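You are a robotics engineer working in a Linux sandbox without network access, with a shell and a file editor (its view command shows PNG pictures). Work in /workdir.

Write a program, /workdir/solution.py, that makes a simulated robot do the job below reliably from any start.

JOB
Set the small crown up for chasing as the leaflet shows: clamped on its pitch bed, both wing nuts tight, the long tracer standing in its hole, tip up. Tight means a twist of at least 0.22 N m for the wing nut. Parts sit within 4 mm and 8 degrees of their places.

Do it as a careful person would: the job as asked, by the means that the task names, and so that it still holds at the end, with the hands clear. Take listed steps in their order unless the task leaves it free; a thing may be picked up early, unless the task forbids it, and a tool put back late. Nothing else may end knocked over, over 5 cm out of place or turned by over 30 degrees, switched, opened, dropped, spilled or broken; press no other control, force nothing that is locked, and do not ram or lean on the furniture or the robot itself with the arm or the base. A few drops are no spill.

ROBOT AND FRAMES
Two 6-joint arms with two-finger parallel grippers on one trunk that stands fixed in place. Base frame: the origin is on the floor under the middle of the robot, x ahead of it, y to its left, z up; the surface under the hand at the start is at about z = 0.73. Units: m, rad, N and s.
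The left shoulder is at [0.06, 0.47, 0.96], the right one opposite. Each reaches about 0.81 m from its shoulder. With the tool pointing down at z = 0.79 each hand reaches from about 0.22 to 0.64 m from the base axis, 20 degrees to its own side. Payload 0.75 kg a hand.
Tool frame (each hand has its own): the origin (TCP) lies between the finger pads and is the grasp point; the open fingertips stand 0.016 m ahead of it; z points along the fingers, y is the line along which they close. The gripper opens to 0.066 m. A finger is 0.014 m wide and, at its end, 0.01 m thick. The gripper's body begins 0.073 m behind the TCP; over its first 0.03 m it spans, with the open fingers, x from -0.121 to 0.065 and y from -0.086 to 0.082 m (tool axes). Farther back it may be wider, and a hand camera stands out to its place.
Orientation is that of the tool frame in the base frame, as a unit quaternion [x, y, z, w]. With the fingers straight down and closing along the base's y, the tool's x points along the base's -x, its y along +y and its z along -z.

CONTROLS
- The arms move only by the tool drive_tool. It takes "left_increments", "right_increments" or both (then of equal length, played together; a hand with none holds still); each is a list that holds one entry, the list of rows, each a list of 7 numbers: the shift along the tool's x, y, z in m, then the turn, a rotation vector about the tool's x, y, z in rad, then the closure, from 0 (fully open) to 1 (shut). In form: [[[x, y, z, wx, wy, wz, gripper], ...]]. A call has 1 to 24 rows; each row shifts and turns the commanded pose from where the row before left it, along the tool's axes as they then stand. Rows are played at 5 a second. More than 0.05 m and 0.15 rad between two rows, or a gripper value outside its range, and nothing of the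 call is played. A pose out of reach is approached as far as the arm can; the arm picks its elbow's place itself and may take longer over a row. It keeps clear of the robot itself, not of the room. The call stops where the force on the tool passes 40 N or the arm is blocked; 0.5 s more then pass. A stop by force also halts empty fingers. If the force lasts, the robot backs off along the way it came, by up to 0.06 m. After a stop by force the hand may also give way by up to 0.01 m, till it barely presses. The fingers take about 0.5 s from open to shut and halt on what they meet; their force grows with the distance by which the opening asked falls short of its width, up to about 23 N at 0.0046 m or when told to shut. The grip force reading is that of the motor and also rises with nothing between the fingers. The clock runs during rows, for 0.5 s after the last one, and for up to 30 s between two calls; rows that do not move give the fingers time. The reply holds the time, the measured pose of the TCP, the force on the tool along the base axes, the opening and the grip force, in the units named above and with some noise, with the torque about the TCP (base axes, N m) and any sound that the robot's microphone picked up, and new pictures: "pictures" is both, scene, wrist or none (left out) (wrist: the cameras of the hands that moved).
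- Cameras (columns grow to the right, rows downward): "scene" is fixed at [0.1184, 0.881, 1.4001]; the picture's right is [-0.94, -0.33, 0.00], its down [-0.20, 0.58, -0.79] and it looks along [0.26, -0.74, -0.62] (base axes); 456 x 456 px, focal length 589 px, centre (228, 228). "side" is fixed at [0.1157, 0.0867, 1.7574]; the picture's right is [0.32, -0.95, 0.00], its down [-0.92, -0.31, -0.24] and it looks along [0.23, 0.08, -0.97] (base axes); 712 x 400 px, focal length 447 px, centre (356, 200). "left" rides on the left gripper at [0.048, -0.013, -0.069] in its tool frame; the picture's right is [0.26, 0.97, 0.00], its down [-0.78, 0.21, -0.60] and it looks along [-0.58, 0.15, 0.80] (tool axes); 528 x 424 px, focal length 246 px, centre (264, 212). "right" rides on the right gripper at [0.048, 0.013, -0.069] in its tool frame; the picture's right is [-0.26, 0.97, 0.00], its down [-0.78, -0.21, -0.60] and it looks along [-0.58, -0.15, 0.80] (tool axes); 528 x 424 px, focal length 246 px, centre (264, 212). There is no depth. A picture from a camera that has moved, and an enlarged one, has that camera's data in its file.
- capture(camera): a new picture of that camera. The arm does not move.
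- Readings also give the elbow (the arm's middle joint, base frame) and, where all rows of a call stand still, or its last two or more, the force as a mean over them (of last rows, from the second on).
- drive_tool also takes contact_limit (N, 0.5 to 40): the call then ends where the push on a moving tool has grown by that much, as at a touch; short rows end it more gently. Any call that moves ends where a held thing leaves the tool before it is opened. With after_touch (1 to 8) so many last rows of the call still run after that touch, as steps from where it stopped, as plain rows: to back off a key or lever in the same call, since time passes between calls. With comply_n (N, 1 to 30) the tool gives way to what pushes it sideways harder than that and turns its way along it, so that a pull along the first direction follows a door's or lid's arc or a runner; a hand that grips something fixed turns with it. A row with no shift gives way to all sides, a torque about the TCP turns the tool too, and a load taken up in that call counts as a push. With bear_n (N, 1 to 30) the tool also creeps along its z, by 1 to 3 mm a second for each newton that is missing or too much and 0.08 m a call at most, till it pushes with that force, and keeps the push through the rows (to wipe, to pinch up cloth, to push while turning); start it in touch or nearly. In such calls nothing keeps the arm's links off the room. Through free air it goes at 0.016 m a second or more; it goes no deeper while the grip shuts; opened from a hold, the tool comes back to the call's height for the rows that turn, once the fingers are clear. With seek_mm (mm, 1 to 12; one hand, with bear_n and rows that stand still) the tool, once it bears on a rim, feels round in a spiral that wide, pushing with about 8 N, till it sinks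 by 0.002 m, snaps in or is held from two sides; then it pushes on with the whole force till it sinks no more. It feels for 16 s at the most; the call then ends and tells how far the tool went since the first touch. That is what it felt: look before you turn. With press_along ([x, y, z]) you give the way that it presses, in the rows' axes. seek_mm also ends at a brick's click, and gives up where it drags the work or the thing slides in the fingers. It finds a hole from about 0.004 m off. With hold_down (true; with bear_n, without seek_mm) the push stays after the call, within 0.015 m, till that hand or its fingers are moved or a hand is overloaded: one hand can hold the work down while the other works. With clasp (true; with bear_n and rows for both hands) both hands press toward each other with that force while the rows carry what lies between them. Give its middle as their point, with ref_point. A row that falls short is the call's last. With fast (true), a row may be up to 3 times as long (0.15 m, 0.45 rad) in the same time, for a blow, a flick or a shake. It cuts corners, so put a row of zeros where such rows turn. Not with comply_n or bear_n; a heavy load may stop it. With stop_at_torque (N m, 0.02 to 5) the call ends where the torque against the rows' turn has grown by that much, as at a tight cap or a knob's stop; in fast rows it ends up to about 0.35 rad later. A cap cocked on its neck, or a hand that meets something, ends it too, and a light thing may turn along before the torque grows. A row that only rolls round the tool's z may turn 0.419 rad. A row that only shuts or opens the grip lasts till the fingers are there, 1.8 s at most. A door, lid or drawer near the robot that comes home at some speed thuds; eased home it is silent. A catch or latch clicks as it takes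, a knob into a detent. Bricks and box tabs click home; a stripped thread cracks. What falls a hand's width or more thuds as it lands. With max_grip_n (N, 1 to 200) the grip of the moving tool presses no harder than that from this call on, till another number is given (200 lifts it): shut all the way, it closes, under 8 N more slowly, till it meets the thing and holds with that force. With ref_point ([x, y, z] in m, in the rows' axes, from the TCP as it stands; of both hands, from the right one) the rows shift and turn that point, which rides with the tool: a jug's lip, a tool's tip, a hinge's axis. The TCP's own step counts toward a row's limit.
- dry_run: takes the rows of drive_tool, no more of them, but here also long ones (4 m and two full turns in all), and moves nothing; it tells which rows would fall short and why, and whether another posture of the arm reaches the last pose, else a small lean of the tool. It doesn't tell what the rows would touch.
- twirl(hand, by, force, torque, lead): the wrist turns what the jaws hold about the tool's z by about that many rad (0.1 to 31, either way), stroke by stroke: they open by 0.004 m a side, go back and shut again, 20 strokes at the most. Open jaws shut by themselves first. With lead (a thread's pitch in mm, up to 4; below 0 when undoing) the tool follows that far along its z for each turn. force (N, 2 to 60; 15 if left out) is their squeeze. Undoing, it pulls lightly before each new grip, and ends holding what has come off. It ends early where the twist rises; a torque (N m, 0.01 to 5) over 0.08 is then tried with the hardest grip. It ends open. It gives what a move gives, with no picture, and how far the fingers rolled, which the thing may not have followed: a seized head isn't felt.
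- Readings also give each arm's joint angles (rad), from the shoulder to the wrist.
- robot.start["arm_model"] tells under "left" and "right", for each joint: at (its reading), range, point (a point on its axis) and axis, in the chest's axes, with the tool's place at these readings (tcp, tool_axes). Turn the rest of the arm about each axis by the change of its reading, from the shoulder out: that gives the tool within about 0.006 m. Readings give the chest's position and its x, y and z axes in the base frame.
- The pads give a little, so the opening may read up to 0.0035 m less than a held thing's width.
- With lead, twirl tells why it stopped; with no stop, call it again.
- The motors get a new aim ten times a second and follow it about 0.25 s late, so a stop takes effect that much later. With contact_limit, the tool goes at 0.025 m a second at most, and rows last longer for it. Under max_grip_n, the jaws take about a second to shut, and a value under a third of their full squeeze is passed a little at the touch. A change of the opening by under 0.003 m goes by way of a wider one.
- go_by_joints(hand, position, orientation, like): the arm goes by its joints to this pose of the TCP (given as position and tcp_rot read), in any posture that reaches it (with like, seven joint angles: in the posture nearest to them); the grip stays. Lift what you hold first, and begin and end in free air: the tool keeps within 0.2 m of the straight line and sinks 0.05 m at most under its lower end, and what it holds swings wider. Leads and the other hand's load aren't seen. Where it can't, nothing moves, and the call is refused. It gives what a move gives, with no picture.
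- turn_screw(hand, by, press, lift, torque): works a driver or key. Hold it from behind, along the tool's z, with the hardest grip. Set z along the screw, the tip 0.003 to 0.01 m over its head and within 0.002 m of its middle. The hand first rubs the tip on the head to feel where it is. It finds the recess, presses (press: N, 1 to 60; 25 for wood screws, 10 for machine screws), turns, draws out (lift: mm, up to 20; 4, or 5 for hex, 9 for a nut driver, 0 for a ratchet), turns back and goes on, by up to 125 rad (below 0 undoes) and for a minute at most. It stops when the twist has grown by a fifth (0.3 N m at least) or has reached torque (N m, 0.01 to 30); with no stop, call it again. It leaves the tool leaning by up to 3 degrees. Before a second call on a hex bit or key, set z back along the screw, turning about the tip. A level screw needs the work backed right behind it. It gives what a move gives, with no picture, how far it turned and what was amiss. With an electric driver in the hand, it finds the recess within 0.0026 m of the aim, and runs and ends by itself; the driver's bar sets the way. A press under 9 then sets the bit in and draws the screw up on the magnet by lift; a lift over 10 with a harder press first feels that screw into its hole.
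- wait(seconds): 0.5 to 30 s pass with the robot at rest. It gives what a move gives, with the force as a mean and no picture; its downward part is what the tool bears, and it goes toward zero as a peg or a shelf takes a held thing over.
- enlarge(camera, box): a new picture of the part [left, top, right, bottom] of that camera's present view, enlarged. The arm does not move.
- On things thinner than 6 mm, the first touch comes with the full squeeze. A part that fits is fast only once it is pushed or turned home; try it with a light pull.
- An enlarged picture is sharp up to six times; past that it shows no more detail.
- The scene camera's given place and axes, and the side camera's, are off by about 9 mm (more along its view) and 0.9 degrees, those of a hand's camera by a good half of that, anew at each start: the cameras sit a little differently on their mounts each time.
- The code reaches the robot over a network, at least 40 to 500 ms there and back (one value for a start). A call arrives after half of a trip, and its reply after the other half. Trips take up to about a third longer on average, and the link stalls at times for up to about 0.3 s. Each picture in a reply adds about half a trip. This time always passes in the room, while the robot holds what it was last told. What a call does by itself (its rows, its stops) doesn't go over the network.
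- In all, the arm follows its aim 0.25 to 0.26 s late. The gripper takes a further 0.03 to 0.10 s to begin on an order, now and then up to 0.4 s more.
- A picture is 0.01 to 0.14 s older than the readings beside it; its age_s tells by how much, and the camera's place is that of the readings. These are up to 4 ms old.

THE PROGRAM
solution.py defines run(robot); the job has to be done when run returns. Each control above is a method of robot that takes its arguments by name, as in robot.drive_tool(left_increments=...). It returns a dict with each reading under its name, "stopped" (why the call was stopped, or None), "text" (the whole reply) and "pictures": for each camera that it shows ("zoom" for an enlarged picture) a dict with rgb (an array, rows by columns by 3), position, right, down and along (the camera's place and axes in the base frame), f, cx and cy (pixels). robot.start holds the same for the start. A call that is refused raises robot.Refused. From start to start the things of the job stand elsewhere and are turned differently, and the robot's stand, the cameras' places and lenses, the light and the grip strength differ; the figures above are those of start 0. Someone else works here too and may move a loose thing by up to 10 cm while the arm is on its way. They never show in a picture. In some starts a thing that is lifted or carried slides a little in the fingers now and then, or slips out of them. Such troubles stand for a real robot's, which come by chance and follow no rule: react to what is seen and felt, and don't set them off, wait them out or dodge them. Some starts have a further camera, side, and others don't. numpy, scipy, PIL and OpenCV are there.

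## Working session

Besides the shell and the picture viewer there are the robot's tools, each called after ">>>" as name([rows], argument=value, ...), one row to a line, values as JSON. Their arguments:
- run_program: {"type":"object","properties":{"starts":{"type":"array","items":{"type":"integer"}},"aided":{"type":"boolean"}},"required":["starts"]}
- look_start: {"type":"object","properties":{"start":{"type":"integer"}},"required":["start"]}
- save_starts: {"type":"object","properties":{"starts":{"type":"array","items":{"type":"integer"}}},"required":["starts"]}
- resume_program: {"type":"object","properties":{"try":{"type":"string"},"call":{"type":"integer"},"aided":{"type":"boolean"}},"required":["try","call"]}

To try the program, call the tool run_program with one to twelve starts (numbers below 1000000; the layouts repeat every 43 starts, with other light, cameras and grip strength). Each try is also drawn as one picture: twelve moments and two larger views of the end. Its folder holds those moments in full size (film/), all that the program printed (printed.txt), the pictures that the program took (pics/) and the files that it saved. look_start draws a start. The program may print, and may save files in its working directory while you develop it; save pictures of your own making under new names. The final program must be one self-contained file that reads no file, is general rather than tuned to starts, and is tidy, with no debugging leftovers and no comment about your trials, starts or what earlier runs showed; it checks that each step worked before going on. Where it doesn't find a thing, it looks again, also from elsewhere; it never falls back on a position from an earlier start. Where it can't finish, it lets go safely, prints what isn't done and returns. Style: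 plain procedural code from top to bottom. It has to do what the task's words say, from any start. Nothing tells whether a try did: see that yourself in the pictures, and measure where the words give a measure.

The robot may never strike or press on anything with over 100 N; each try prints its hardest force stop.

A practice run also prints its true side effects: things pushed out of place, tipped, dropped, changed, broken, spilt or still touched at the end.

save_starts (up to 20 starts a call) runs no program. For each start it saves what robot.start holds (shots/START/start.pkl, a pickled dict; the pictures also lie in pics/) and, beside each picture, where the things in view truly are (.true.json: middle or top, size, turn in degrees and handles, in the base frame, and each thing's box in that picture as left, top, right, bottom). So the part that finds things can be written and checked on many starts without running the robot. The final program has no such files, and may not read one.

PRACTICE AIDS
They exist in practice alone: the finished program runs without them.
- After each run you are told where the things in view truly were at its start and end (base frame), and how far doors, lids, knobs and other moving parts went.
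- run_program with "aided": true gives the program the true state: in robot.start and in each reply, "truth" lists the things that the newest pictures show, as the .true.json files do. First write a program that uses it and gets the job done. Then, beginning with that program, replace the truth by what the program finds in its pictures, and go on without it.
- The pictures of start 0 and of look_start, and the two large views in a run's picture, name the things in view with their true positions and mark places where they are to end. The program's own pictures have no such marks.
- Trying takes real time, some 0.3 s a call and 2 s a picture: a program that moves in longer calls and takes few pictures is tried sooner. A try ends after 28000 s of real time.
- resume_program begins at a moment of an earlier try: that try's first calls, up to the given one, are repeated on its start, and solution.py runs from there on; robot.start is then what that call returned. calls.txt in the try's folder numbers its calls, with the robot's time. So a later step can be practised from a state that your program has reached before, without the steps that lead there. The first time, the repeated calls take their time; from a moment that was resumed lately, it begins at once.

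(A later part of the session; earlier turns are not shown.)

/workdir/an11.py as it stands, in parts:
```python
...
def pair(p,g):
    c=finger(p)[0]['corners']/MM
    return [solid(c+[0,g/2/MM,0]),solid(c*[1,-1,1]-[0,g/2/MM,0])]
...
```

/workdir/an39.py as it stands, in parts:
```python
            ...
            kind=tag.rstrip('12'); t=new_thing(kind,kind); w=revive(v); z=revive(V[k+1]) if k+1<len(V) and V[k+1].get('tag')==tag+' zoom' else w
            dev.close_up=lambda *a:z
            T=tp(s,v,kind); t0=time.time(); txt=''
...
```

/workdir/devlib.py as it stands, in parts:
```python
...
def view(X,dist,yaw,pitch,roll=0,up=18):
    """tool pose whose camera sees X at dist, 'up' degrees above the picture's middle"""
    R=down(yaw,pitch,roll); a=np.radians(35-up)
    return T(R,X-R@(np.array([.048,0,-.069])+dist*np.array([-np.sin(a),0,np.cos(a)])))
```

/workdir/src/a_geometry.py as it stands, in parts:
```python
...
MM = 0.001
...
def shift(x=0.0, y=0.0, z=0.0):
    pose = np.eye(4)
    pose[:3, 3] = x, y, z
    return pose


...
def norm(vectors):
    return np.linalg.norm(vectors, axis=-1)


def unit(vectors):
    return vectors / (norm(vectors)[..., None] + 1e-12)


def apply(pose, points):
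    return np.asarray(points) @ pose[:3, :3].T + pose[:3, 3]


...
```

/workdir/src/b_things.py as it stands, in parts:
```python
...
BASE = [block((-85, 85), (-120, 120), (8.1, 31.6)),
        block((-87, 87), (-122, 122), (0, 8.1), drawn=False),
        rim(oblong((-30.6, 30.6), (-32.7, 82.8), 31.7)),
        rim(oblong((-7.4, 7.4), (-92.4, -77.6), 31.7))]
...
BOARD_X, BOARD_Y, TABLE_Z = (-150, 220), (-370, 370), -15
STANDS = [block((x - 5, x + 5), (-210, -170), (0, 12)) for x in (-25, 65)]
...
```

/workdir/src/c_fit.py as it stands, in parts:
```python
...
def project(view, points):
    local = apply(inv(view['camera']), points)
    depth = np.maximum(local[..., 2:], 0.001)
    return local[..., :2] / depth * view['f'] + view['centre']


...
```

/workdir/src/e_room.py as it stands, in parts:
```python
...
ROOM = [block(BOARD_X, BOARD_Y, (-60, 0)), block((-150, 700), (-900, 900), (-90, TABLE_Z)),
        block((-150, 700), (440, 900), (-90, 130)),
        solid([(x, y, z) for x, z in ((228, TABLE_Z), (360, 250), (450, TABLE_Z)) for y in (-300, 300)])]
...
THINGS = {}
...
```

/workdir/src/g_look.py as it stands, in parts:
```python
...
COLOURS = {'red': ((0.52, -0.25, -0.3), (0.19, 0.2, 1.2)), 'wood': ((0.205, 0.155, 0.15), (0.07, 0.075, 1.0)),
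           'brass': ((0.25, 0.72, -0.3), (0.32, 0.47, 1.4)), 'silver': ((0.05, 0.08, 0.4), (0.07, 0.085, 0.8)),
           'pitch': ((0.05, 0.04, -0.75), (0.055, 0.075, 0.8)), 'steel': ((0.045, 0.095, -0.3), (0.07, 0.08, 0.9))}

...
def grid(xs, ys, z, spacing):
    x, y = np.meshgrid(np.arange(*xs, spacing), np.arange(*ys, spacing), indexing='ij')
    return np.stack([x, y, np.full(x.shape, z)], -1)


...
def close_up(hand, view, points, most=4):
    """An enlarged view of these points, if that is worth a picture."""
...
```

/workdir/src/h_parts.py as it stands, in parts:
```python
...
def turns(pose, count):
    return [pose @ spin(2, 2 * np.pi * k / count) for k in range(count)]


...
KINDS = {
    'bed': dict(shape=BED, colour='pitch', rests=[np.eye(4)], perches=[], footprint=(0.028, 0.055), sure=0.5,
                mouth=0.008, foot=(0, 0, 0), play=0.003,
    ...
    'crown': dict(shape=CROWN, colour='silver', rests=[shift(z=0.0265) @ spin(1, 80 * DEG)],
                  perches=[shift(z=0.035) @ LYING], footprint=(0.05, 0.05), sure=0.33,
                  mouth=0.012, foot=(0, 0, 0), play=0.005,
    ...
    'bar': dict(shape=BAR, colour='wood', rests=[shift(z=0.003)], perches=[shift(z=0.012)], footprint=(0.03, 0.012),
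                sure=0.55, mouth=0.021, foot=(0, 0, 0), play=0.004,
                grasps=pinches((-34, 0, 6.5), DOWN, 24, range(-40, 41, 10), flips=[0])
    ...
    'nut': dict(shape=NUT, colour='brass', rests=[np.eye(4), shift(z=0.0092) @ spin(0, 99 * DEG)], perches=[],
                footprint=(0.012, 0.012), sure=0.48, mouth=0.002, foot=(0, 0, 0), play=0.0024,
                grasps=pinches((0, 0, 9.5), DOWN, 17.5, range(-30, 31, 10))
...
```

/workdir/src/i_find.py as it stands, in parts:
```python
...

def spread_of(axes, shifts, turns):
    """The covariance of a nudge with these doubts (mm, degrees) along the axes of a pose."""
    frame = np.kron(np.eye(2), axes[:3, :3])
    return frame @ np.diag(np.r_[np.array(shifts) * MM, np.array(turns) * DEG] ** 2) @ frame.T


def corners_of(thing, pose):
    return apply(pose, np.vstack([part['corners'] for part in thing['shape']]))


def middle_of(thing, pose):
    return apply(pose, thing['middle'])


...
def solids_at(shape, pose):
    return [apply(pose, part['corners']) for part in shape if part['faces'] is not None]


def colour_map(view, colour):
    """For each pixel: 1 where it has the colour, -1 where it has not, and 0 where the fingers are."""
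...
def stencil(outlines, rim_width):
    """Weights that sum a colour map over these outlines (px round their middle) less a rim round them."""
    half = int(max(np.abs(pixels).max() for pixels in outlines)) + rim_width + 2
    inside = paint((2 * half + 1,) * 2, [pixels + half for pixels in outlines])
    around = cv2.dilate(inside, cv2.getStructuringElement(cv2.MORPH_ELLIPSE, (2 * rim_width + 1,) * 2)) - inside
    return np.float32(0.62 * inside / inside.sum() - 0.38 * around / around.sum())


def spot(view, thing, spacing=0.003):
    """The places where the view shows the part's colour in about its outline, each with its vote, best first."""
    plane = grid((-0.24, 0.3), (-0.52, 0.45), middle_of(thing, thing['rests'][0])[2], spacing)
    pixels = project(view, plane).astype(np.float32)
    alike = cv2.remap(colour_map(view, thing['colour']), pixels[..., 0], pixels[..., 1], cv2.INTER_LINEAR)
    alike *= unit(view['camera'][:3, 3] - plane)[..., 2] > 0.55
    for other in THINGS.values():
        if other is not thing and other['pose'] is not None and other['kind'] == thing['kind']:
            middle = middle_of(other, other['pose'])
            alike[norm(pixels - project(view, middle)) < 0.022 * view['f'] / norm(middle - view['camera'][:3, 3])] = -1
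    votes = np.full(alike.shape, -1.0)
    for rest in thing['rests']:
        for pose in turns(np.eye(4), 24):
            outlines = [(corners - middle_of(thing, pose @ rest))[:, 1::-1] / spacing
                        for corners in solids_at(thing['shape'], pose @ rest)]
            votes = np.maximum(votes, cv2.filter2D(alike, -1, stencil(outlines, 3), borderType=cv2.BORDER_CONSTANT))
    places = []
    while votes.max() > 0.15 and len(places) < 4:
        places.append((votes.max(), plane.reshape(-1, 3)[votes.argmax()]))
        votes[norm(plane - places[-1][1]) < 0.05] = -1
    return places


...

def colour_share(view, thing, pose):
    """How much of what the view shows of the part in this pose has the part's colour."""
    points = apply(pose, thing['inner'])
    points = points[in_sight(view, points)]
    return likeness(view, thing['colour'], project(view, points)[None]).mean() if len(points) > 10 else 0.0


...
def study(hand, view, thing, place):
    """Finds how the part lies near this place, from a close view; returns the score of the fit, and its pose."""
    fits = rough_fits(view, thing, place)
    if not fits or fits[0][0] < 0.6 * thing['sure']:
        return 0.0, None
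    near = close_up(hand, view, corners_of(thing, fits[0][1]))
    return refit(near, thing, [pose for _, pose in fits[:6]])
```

View /workdir/pics/m.png

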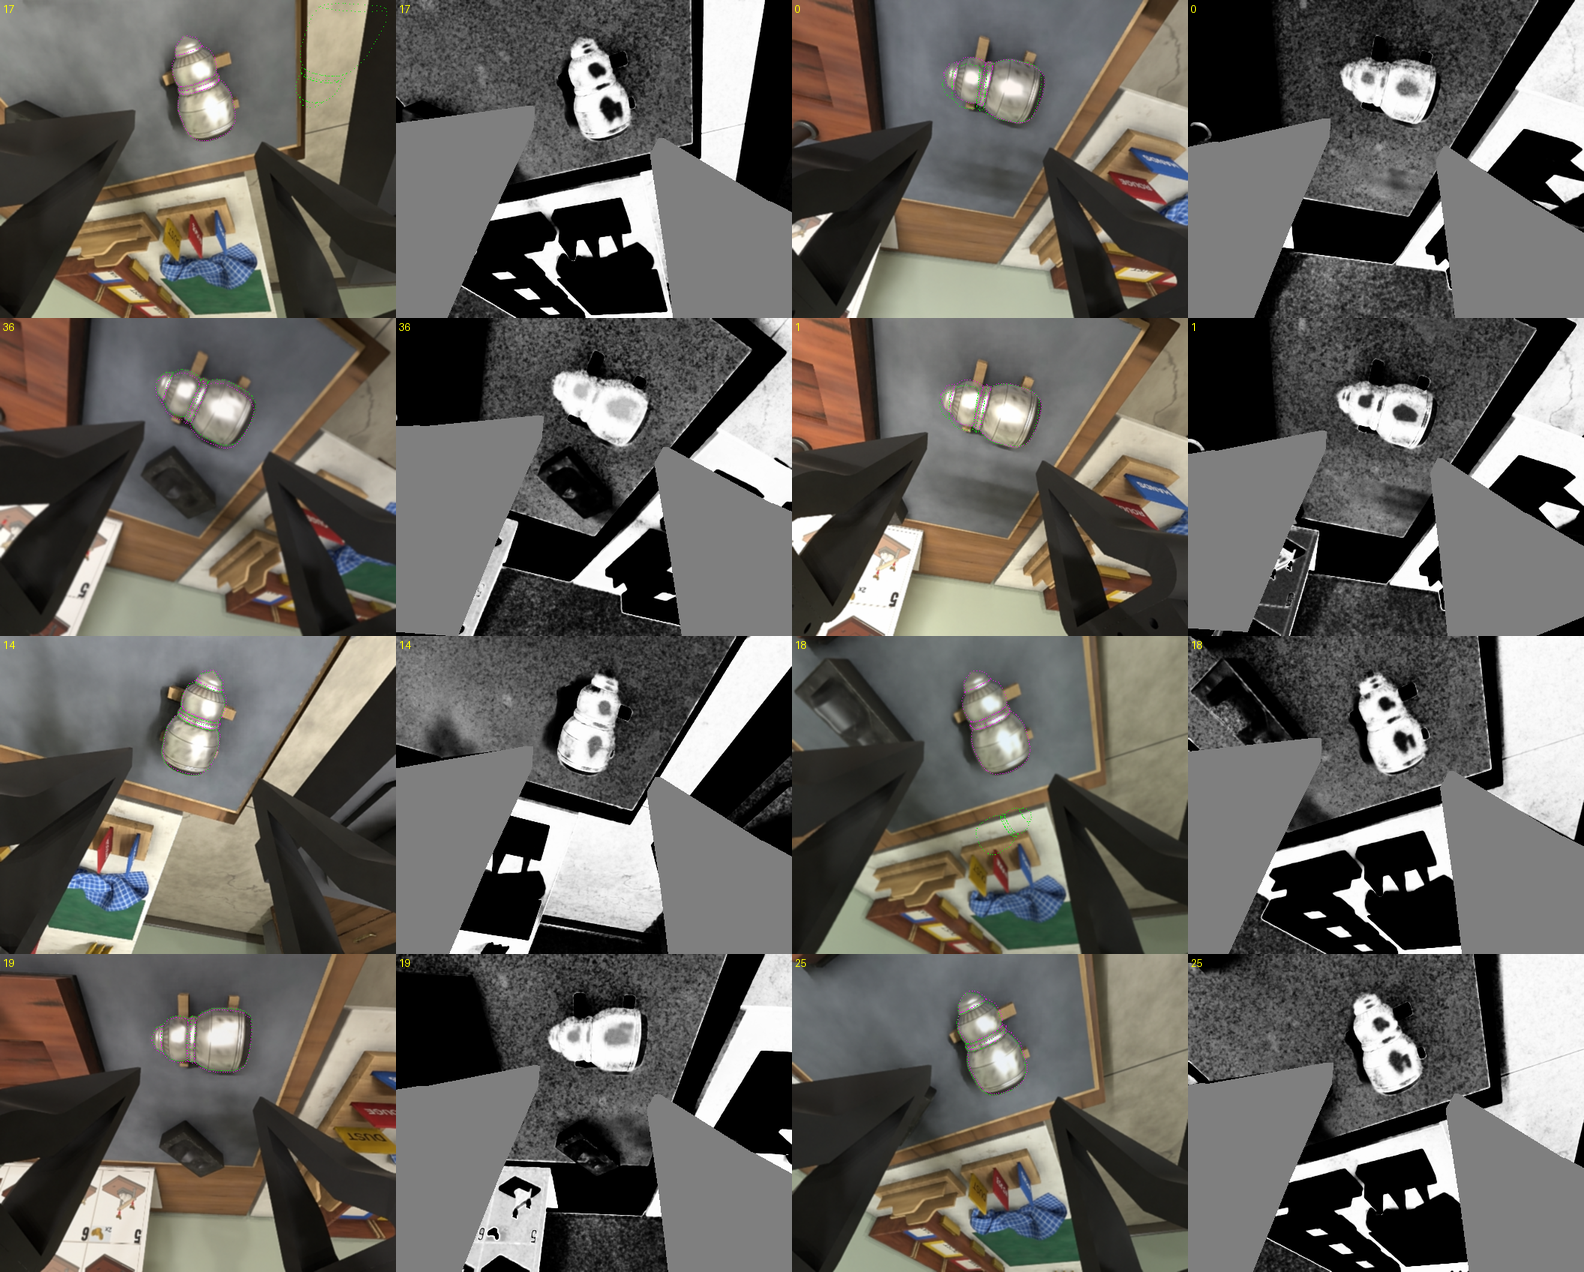

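```bash
cd /workdir && export OMP_NUM_THREADS=1 && python3 - <<'EOF'
import re
p='src/i_find.py'; s=open(p).read()
a=s.index('def spot(view'); b=s.index('def colour_share')
new='''def cast(view, points, height):
    """Where the camera's rays through the points meet the level plane at this height."""
    eye = view['camera'][:3, 3]
    return eye + (points - eye) * (height - eye[2]) / (points[..., 2:] - eye[2])


def colour_plan(view, colour, plane):
    """The colour map as it falls on a level grid; 0 where that is out of view or seen at too flat an angle."""
    pixels = project(view, plane).astype(np.float32)
    alike = cv2.remap(colour_map(view, colour), pixels[..., 0], pixels[..., 1], cv2.INTER_LINEAR)
    return alike * (unit(view['camera'][:3, 3] - plane)[..., 2] > 0.5)


def spot(view, thing, spacing=0.003):
    """The places where the view shows the part's colour in about its outline, each with its vote, best first."""
    plane = grid((-0.22, 0.33), (-0.58, 0.45), middle_of(thing, thing['rests'][0])[2], spacing)
    alike = colour_plan(view, thing['colour'], plane)
    for other in THINGS.values():
        if other is not thing and other['pose'] is not None and other['kind'] == thing['kind']:
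            alike[norm(plane - cast(view, middle_of(other, other['pose']), plane[0, 0, 2])) < 0.024] = -1
    votes = np.full(alike.shape, -1.0)
    for rest in thing['rests']:
        for pose in turns(np.eye(4), 24):
            outlines = [(corners - middle_of(thing, pose @ rest))[:, 1::-1] / spacing
                        for corners in solids_at(thing['shape'], pose @ rest)]
            votes = np.maximum(votes, cv2.filter2D(alike, -1, stencil(outlines, 3), borderType=cv2.BORDER_CONSTANT))
    votes[((plane[..., :2] < BENCH[0]) | (plane[..., :2] > BENCH[1])).any(-1)] = -1
    places = []
    while votes.max() > 0.15 and len(places) < 4:
        places.append((votes.max(), plane.reshape(-1, 3)[votes.argmax()]))
        votes[norm(plane - places[-1][1]) < max(thing['size'], 0.035)] = -1
    return places


def ground(points):
    """The height of the table, the board, the base or a stand under each point."""
    heights = np.full(len(points), TABLE_Z * MM)
    for part in [ROOM[0], BASE[0], *STANDS]:
        low, high = part['corners'].min(0), part['corners'].max(0)
        under = ((points > low) & (points < high))[:, :2].all(1)
        heights[under] = np.maximum(heights[under], high[2])
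    return heights


def proposals(view, thing, place, reach=0.022):
    """The ways in which the part may lie near this place that best fill its colour in the view."""
    spacing, half = thing['size'] / 40, 1.6 * thing['size'] + reach + 0.008
    plane = place + grid((-half, half), (-half, half), 0, spacing)
    alike, near = colour_plan(view, thing['colour'], plane), norm(plane - place) < reach
    levels = np.unique(ground(plane[::4, ::4].reshape(-1, 3)))
    ways = [(level, shift(z=level) @ rest) for level in levels for rest in thing['rests']]
    ways += [(None, perch) for perch in thing['perches'] if ((levels > 0.005) & (levels < 0.025)).any()]
    found = []
    for level, rest in ways:
        middle = middle_of(thing, rest)
        for turn in turns(np.eye(4), 36):
            pose = shift(*cast(view, place, middle[2])) @ turn @ shift(*-middle) @ rest
            outlines = [(cast(view, corners, place[2]) - place)[:, 1::-1] / spacing
                        for corners in solids_at(thing['shape'], pose)]
            votes = cv2.filter2D(alike, -1, stencil(outlines, int(0.005 / spacing) + 1))[near]
            pose = shift(*cast(view, plane[near][votes.argmax()], middle[2])) @ turn @ shift(*-middle) @ rest
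            under = ground(apply(pose, thing['inner']))
            if level is None or ((under > level).mean() < 0.1 and (under == level).mean() > 0.3):
                found.append((votes.max(), pose))
    return [pose for _, pose in sorted(found, key=lambda pair: -pair[0])[:16]]


'''
s=s[:a]+new+s[b:]
s=s.replace('''def spread_of(axes''','''BENCH = np.array([[-0.15, -0.52], [0.27, 0.385]])


def spread_of(axes''',1)
s=s.replace("near = close_up(hand, view, corners_of(thing, fits[0][1]))","near = close_up(hand, view, corners_of(thing, fits[0][1]), thing['zoom'])")
open(p,'w').write(s)
p='src/g_look.py'; s=open(p).read()
s=s.replace("'silver': ((0.05, 0.08, 0.4), (0.07, 0.085, 0.8))","'silver': ((0.05, 0.08, 0.7), (0.07, 0.085, 1.0))")
s=s.replace("'pitch': ((0.05, 0.04, -0.75), (0.055, 0.075, 0.8))","'pitch': ((0.05, 0.04, -1.1), (0.055, 0.075, 1.15))")
open(p,'w').write(s)
p='src/h_parts.py'; s=open(p).read()
s=s.replace("footprint=(0.028, 0.055), sure=0.5,","footprint=(0.028, 0.055), sure=0.5, zoom=4,")
s=s.replace("footprint=(0.05, 0.05), sure=0.33,","footprint=(0.05, 0.05), sure=0.45, zoom=1,")
s=s.replace("sure=0.55, mouth","sure=0.55, zoom=4, mouth").replace("sure=0.48, mouth","sure=0.48, zoom=4, mouth")
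open(p,'w').write(s)
EOF
sed -i 's/dev.close_up=lambda \*a:z/dev.close_up=lambda *a:z if a[3]>1 else a[1]/' an39.py
python3 an39.py bed,crown,bar,nut,tracer
```

```text
0 bed  | v0.36 s0.77 c0.79 [0.  0.6 0.4] 1deg sign 1.60 1.9s
0 crown  | v0.61 s0.68 c0.82 [ 0.   0.5 -0.3] 1deg 2.2s
0 bar  | v0.50 s0.76 c0.96 [ 0.7  0.8 -1.6] 13deg 2.3s
0 nut1  | v0.28 s0.72 c0.75 [ 1.  -0.7  0.4] 0deg 2.3s
0 nut2  | v0.38 s0.72 c0.80 [ 2.3 -0.8  1.5] 0deg 2.4s
0 tracer  | v0.66 s0.71 c0.93 [ 1.6 -1.  -0.1] 0deg sign 2.06 | v0.32 s0.49 c0.85 [21.1 -0.8  0.5] 0deg sign 2.13 3.3s
14 bed  | v0.39 s0.78 c0.51 [ 0.2 -0.4  0.8] 1deg sign 1.35 1.3s
14 crown  | v0.60 s0.69 c0.81 [ 0.9  1.8 -0.5] 0deg 1.7s
14 bar  | v0.67 s0.81 c0.95 [-0.9 -1.  -1.9] 9deg 2.0s
14 nut1  | v0.36 s0.72 c0.78 [-0.8  0.2  0.4] 0deg | 0.17 none 2.8s
14 nut2  | v0.31 s0.71 c0.73 [-0.7  0.3  0.5] 0deg | 0.18 none 3.3s
14 tracer  | v0.60 s0.73 c0.96 [-1.7 -1.7 -0.8] 0deg sign 2.20 2.0s
18 bed  | v0.39 s0.75 c0.82 [ 1.1  1.4 -1.8] 2deg sign 1.71 1.9s
18 crown  | v0.55 s0.63 c0.70 [ 0.9  1.3 -0.7] 1deg 1.9s
18 bar  | v0.56 s0.83 c0.96 [ 0.3 -1.1 -1.3] 3deg 1.8s
18 nut1  | v0.34 s0.73 c0.71 [-0.3 -0.5 -0. ] 0deg 2.3s
18 nut2  | v0.52 s0.62 c0.94 [-0.7 -0.8 -0.5] 8deg 2.2s
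18 tracer  | v0.58 s0.66 c0.95 [-1.  -0.7 -0.2] 0deg sign 2.30 | v0.24 s0.61 c0.93 [-20.7  -0.7   0.3] 180deg sign -0.50 3.8s
19 bed  | v0.51 s0.78 c0.88 [-2.2  1.1 -0.3] 1deg sign 2.05 | v0.21 s0.34 c0.80 [-30.5 -23.5   0.1] 0deg sign -0.09 2.8s
19 crown  | v0.64 s0.68 c0.81 [-1.4  0.3 -0.4] 1deg 2.2s
19 bar  | v0.51 s0.80 c0.96 [-2.4 -0.1 -4.1] 8deg 1.9s
19 nut1  | v0.32 s0.76 c0.81 [-1.1 -1.5  0.7] 0deg 2.2s
19 nut2  | v0.53 s0.66 c0.94 [-3.3 -1.1 -0.3] 9deg 2.0s
19 tracer  | v0.63 s0.75 c0.96 [-3.  -1.9 -0.5] 0deg sign 2.33 1.8s
25 bed  | v0.53 s0.80 c0.90 [ 2.3 -0.7  2. ] 1deg sign 0.83 | v0.22 s0.45 c0.82 [-20.6 -13.3   2.2] 0deg sign -0.15 2.5s
25 crown  | v0.58 s0.69 c0.73 [ 2.   1.1 -0.4] 1deg 1.4s
25 bar  | v0.81 s0.83 c0.96 [ 0.2 -0.7 -0.5] 1deg 1.9s
25 nut1  | v0.22 s0.74 c0.62 [-0.3  0.6  0.5] 0deg 2.6s
25 nut2  | v0.47 s0.71 c0.92 [-0.6 -0.2 -0.3] 5deg 1.9s
25 tracer  | v0.55 s0.71 c0.94 [-1.4 -0.8 -0.7] 0deg sign 2.52 1.9s
34 bed  | v0.42 s0.72 c0.83 [-2.7  0.6 -0. ] 1deg sign 1.48 1.5s
34 crown  | v0.51 s0.64 c0.67 [-1.8  0.3 -0.6] 1deg 1.6s
34 bar  | v0.79 s0.70 c0.97 [-0.8 -0.9 -4.2] 4deg 1.8s
34 nut1  | v0.52 s0.59 c0.95 [-1.3 -0.9 -1.6] 8deg 2.1s
34 nut2  | v0.35 s0.74 c0.82 [-1.3 -1.   0.1] 0deg | 0.19 none 3.0s
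34 tracer  | v0.54 s0.70 c0.93 [-1.9 -1.3 -1.1] 0deg sign 2.23 | v0.29 s0.67 c0.94 [-21.5  -1.3   0.3] 180deg sign 0.08 2.7s
36 bed  | v0.47 s0.66 c0.86 [-4.6  0.8 -0.1] 1deg sign 2.03 1.1s
36 crown  | v0.73 s0.58 c0.90 [-3.3 -0.2 -0.3] 1deg 1.6s
36 bar  | v0.78 s0.75 c0.93 [-0.7 -0.2 -2.2] 5deg 1.8s
36 nut1  | v0.43 s0.71 c0.79 [-1.8 -1.   0.5] 1deg 2.1s
36 nut2  | v0.26 s0.66 c0.67 [-0.6  0.3 -0.5] 0deg 1.7s
36 tracer  | v0.62 s0.71 c0.93 [-2.6 -1.2 -1. ] 0deg sign 2.15 | v0.19 s0.35 c0.78 [19.8 -0.9 -0. ] 0deg sign 0.69 2.6s
37 bed  | v0.48 s0.77 c0.84 [-0.1  0.1  0.1] 1deg sign 1.55 1.0s
37 crown  | v0.55 s0.68 c0.71 [ 0.3  0.8 -1.1] 0deg 1.4s
37 bar  | v0.67 s0.78 c0.95 [-0.3  0.3 -1.5] 6deg 1.6s
37 nut1  | v0.50 s0.01 c0.00 [-12.6  -9.6  -0.1] 1deg 2.0s
37 nut2  | v0.45 s0.73 c0.79 [-0.2  0.3  0.2] 1deg 2.0s
37 tracer  | v0.64 s0.70 c0.94 [-0.6  0.3 -0.4] 0deg sign 2.66 | v0.31 s0.37 c0.87 [ 26.4   2.4 -14. ] 0deg sign 3.21 2.5s
1 bed  | v0.48 s0.79 c0.81 [ 0.4 -0.5  0.2] 1deg sign 1.61 1.3s
1 crown  | v0.55 s0.72 c0.76 [ 1.   0.9 -0.7] 1deg 1.7s
1 bar  | v0.80 s0.79 c0.94 [-0.2  0.8 -0.6] 0deg 1.9s
1 nut1  | v0.40 s0.73 c0.76 [0.3 0.5 0.5] 1deg 2.2s
1 nut2  | v0.62 s0.01 c0.00 [  2.2 -13.5  -0.2] 3deg 1.7s
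1 tracer  | v0.58 s0.65 c0.95 [-1.5  0.3 -1.1] 0deg sign 2.05 | v0.29 s0.34 c0.93 [-37.8   0.3  -0.4] 180deg sign 0.08 2.6s
17 bed  | v0.43 s0.75 c0.81 [ 1.1 -0.3 -0.9] 1deg sign 1.47 1.1s
17 crown  | v0.52 s0.71 c0.67 [ 0.6  1.2 -0.5] 0deg 1.4s
17 bar  | v0.75 s0.75 c0.90 [6.6 3.5 1. ] 1deg 1.5s
17 nut1  | v0.31 s0.71 c0.76 [1.8 2.3 2.6] 1deg 1.7s
17 nut2  | v0.33 s0.73 c0.72 [ 3.5 -0.3  0.9] 0deg 1.7s
17 tracer  | v0.65 s0.70 c0.94 [ 4.7  4.3 -1.2] 3deg sign 2.66 1.5s
20 bed  | v0.50 s0.76 c0.82 [ 1.6  0.7 -0.8] 1deg sign 1.72 1.2s
20 crown  | v0.59 s0.69 c0.78 [ 1.6  1.4 -0.8] 1deg 1.4s
20 bar  | v0.54 s0.79 c0.91 [ 1.4  0.4 -0. ] 1deg 1.5s
20 nut1  | v0.47 s0.64 c0.80 [0.8 0.2 1.4] 1deg 2.1s
20 nut2  | v0.43 s0.65 c0.79 [0.3 0.2 0.2] 1deg 1.6s
20 tracer  | v0.56 s0.78 c0.76 [-0.1 -0.2  0.3] 3deg sign 0.60 1.4s
33 bed  | v0.53 s0.69 c0.89 [ 0.8 -0.2 -0.3] 1deg sign 1.50 1.2s
33 crown  | v0.64 s0.66 c0.79 [-0.9  0.9 -0.7] 0deg 1.4s
33 bar  | v0.48 s0.82 c0.95 [2.  1.  0.1] 1deg 2.2s
33 nut1  | v0.44 s0.67 c0.78 [2.5 1.  0.5] 1deg 3.0s
33 nut2  | v0.49 s0.74 c0.82 [3.3 1.7 2. ] 0deg 2.9s
33 tracer  | v0.59 s0.70 c0.96 [ 3.7  0.4 -2.7] 2deg sign 2.24 | 0.23 none 3.5s
```

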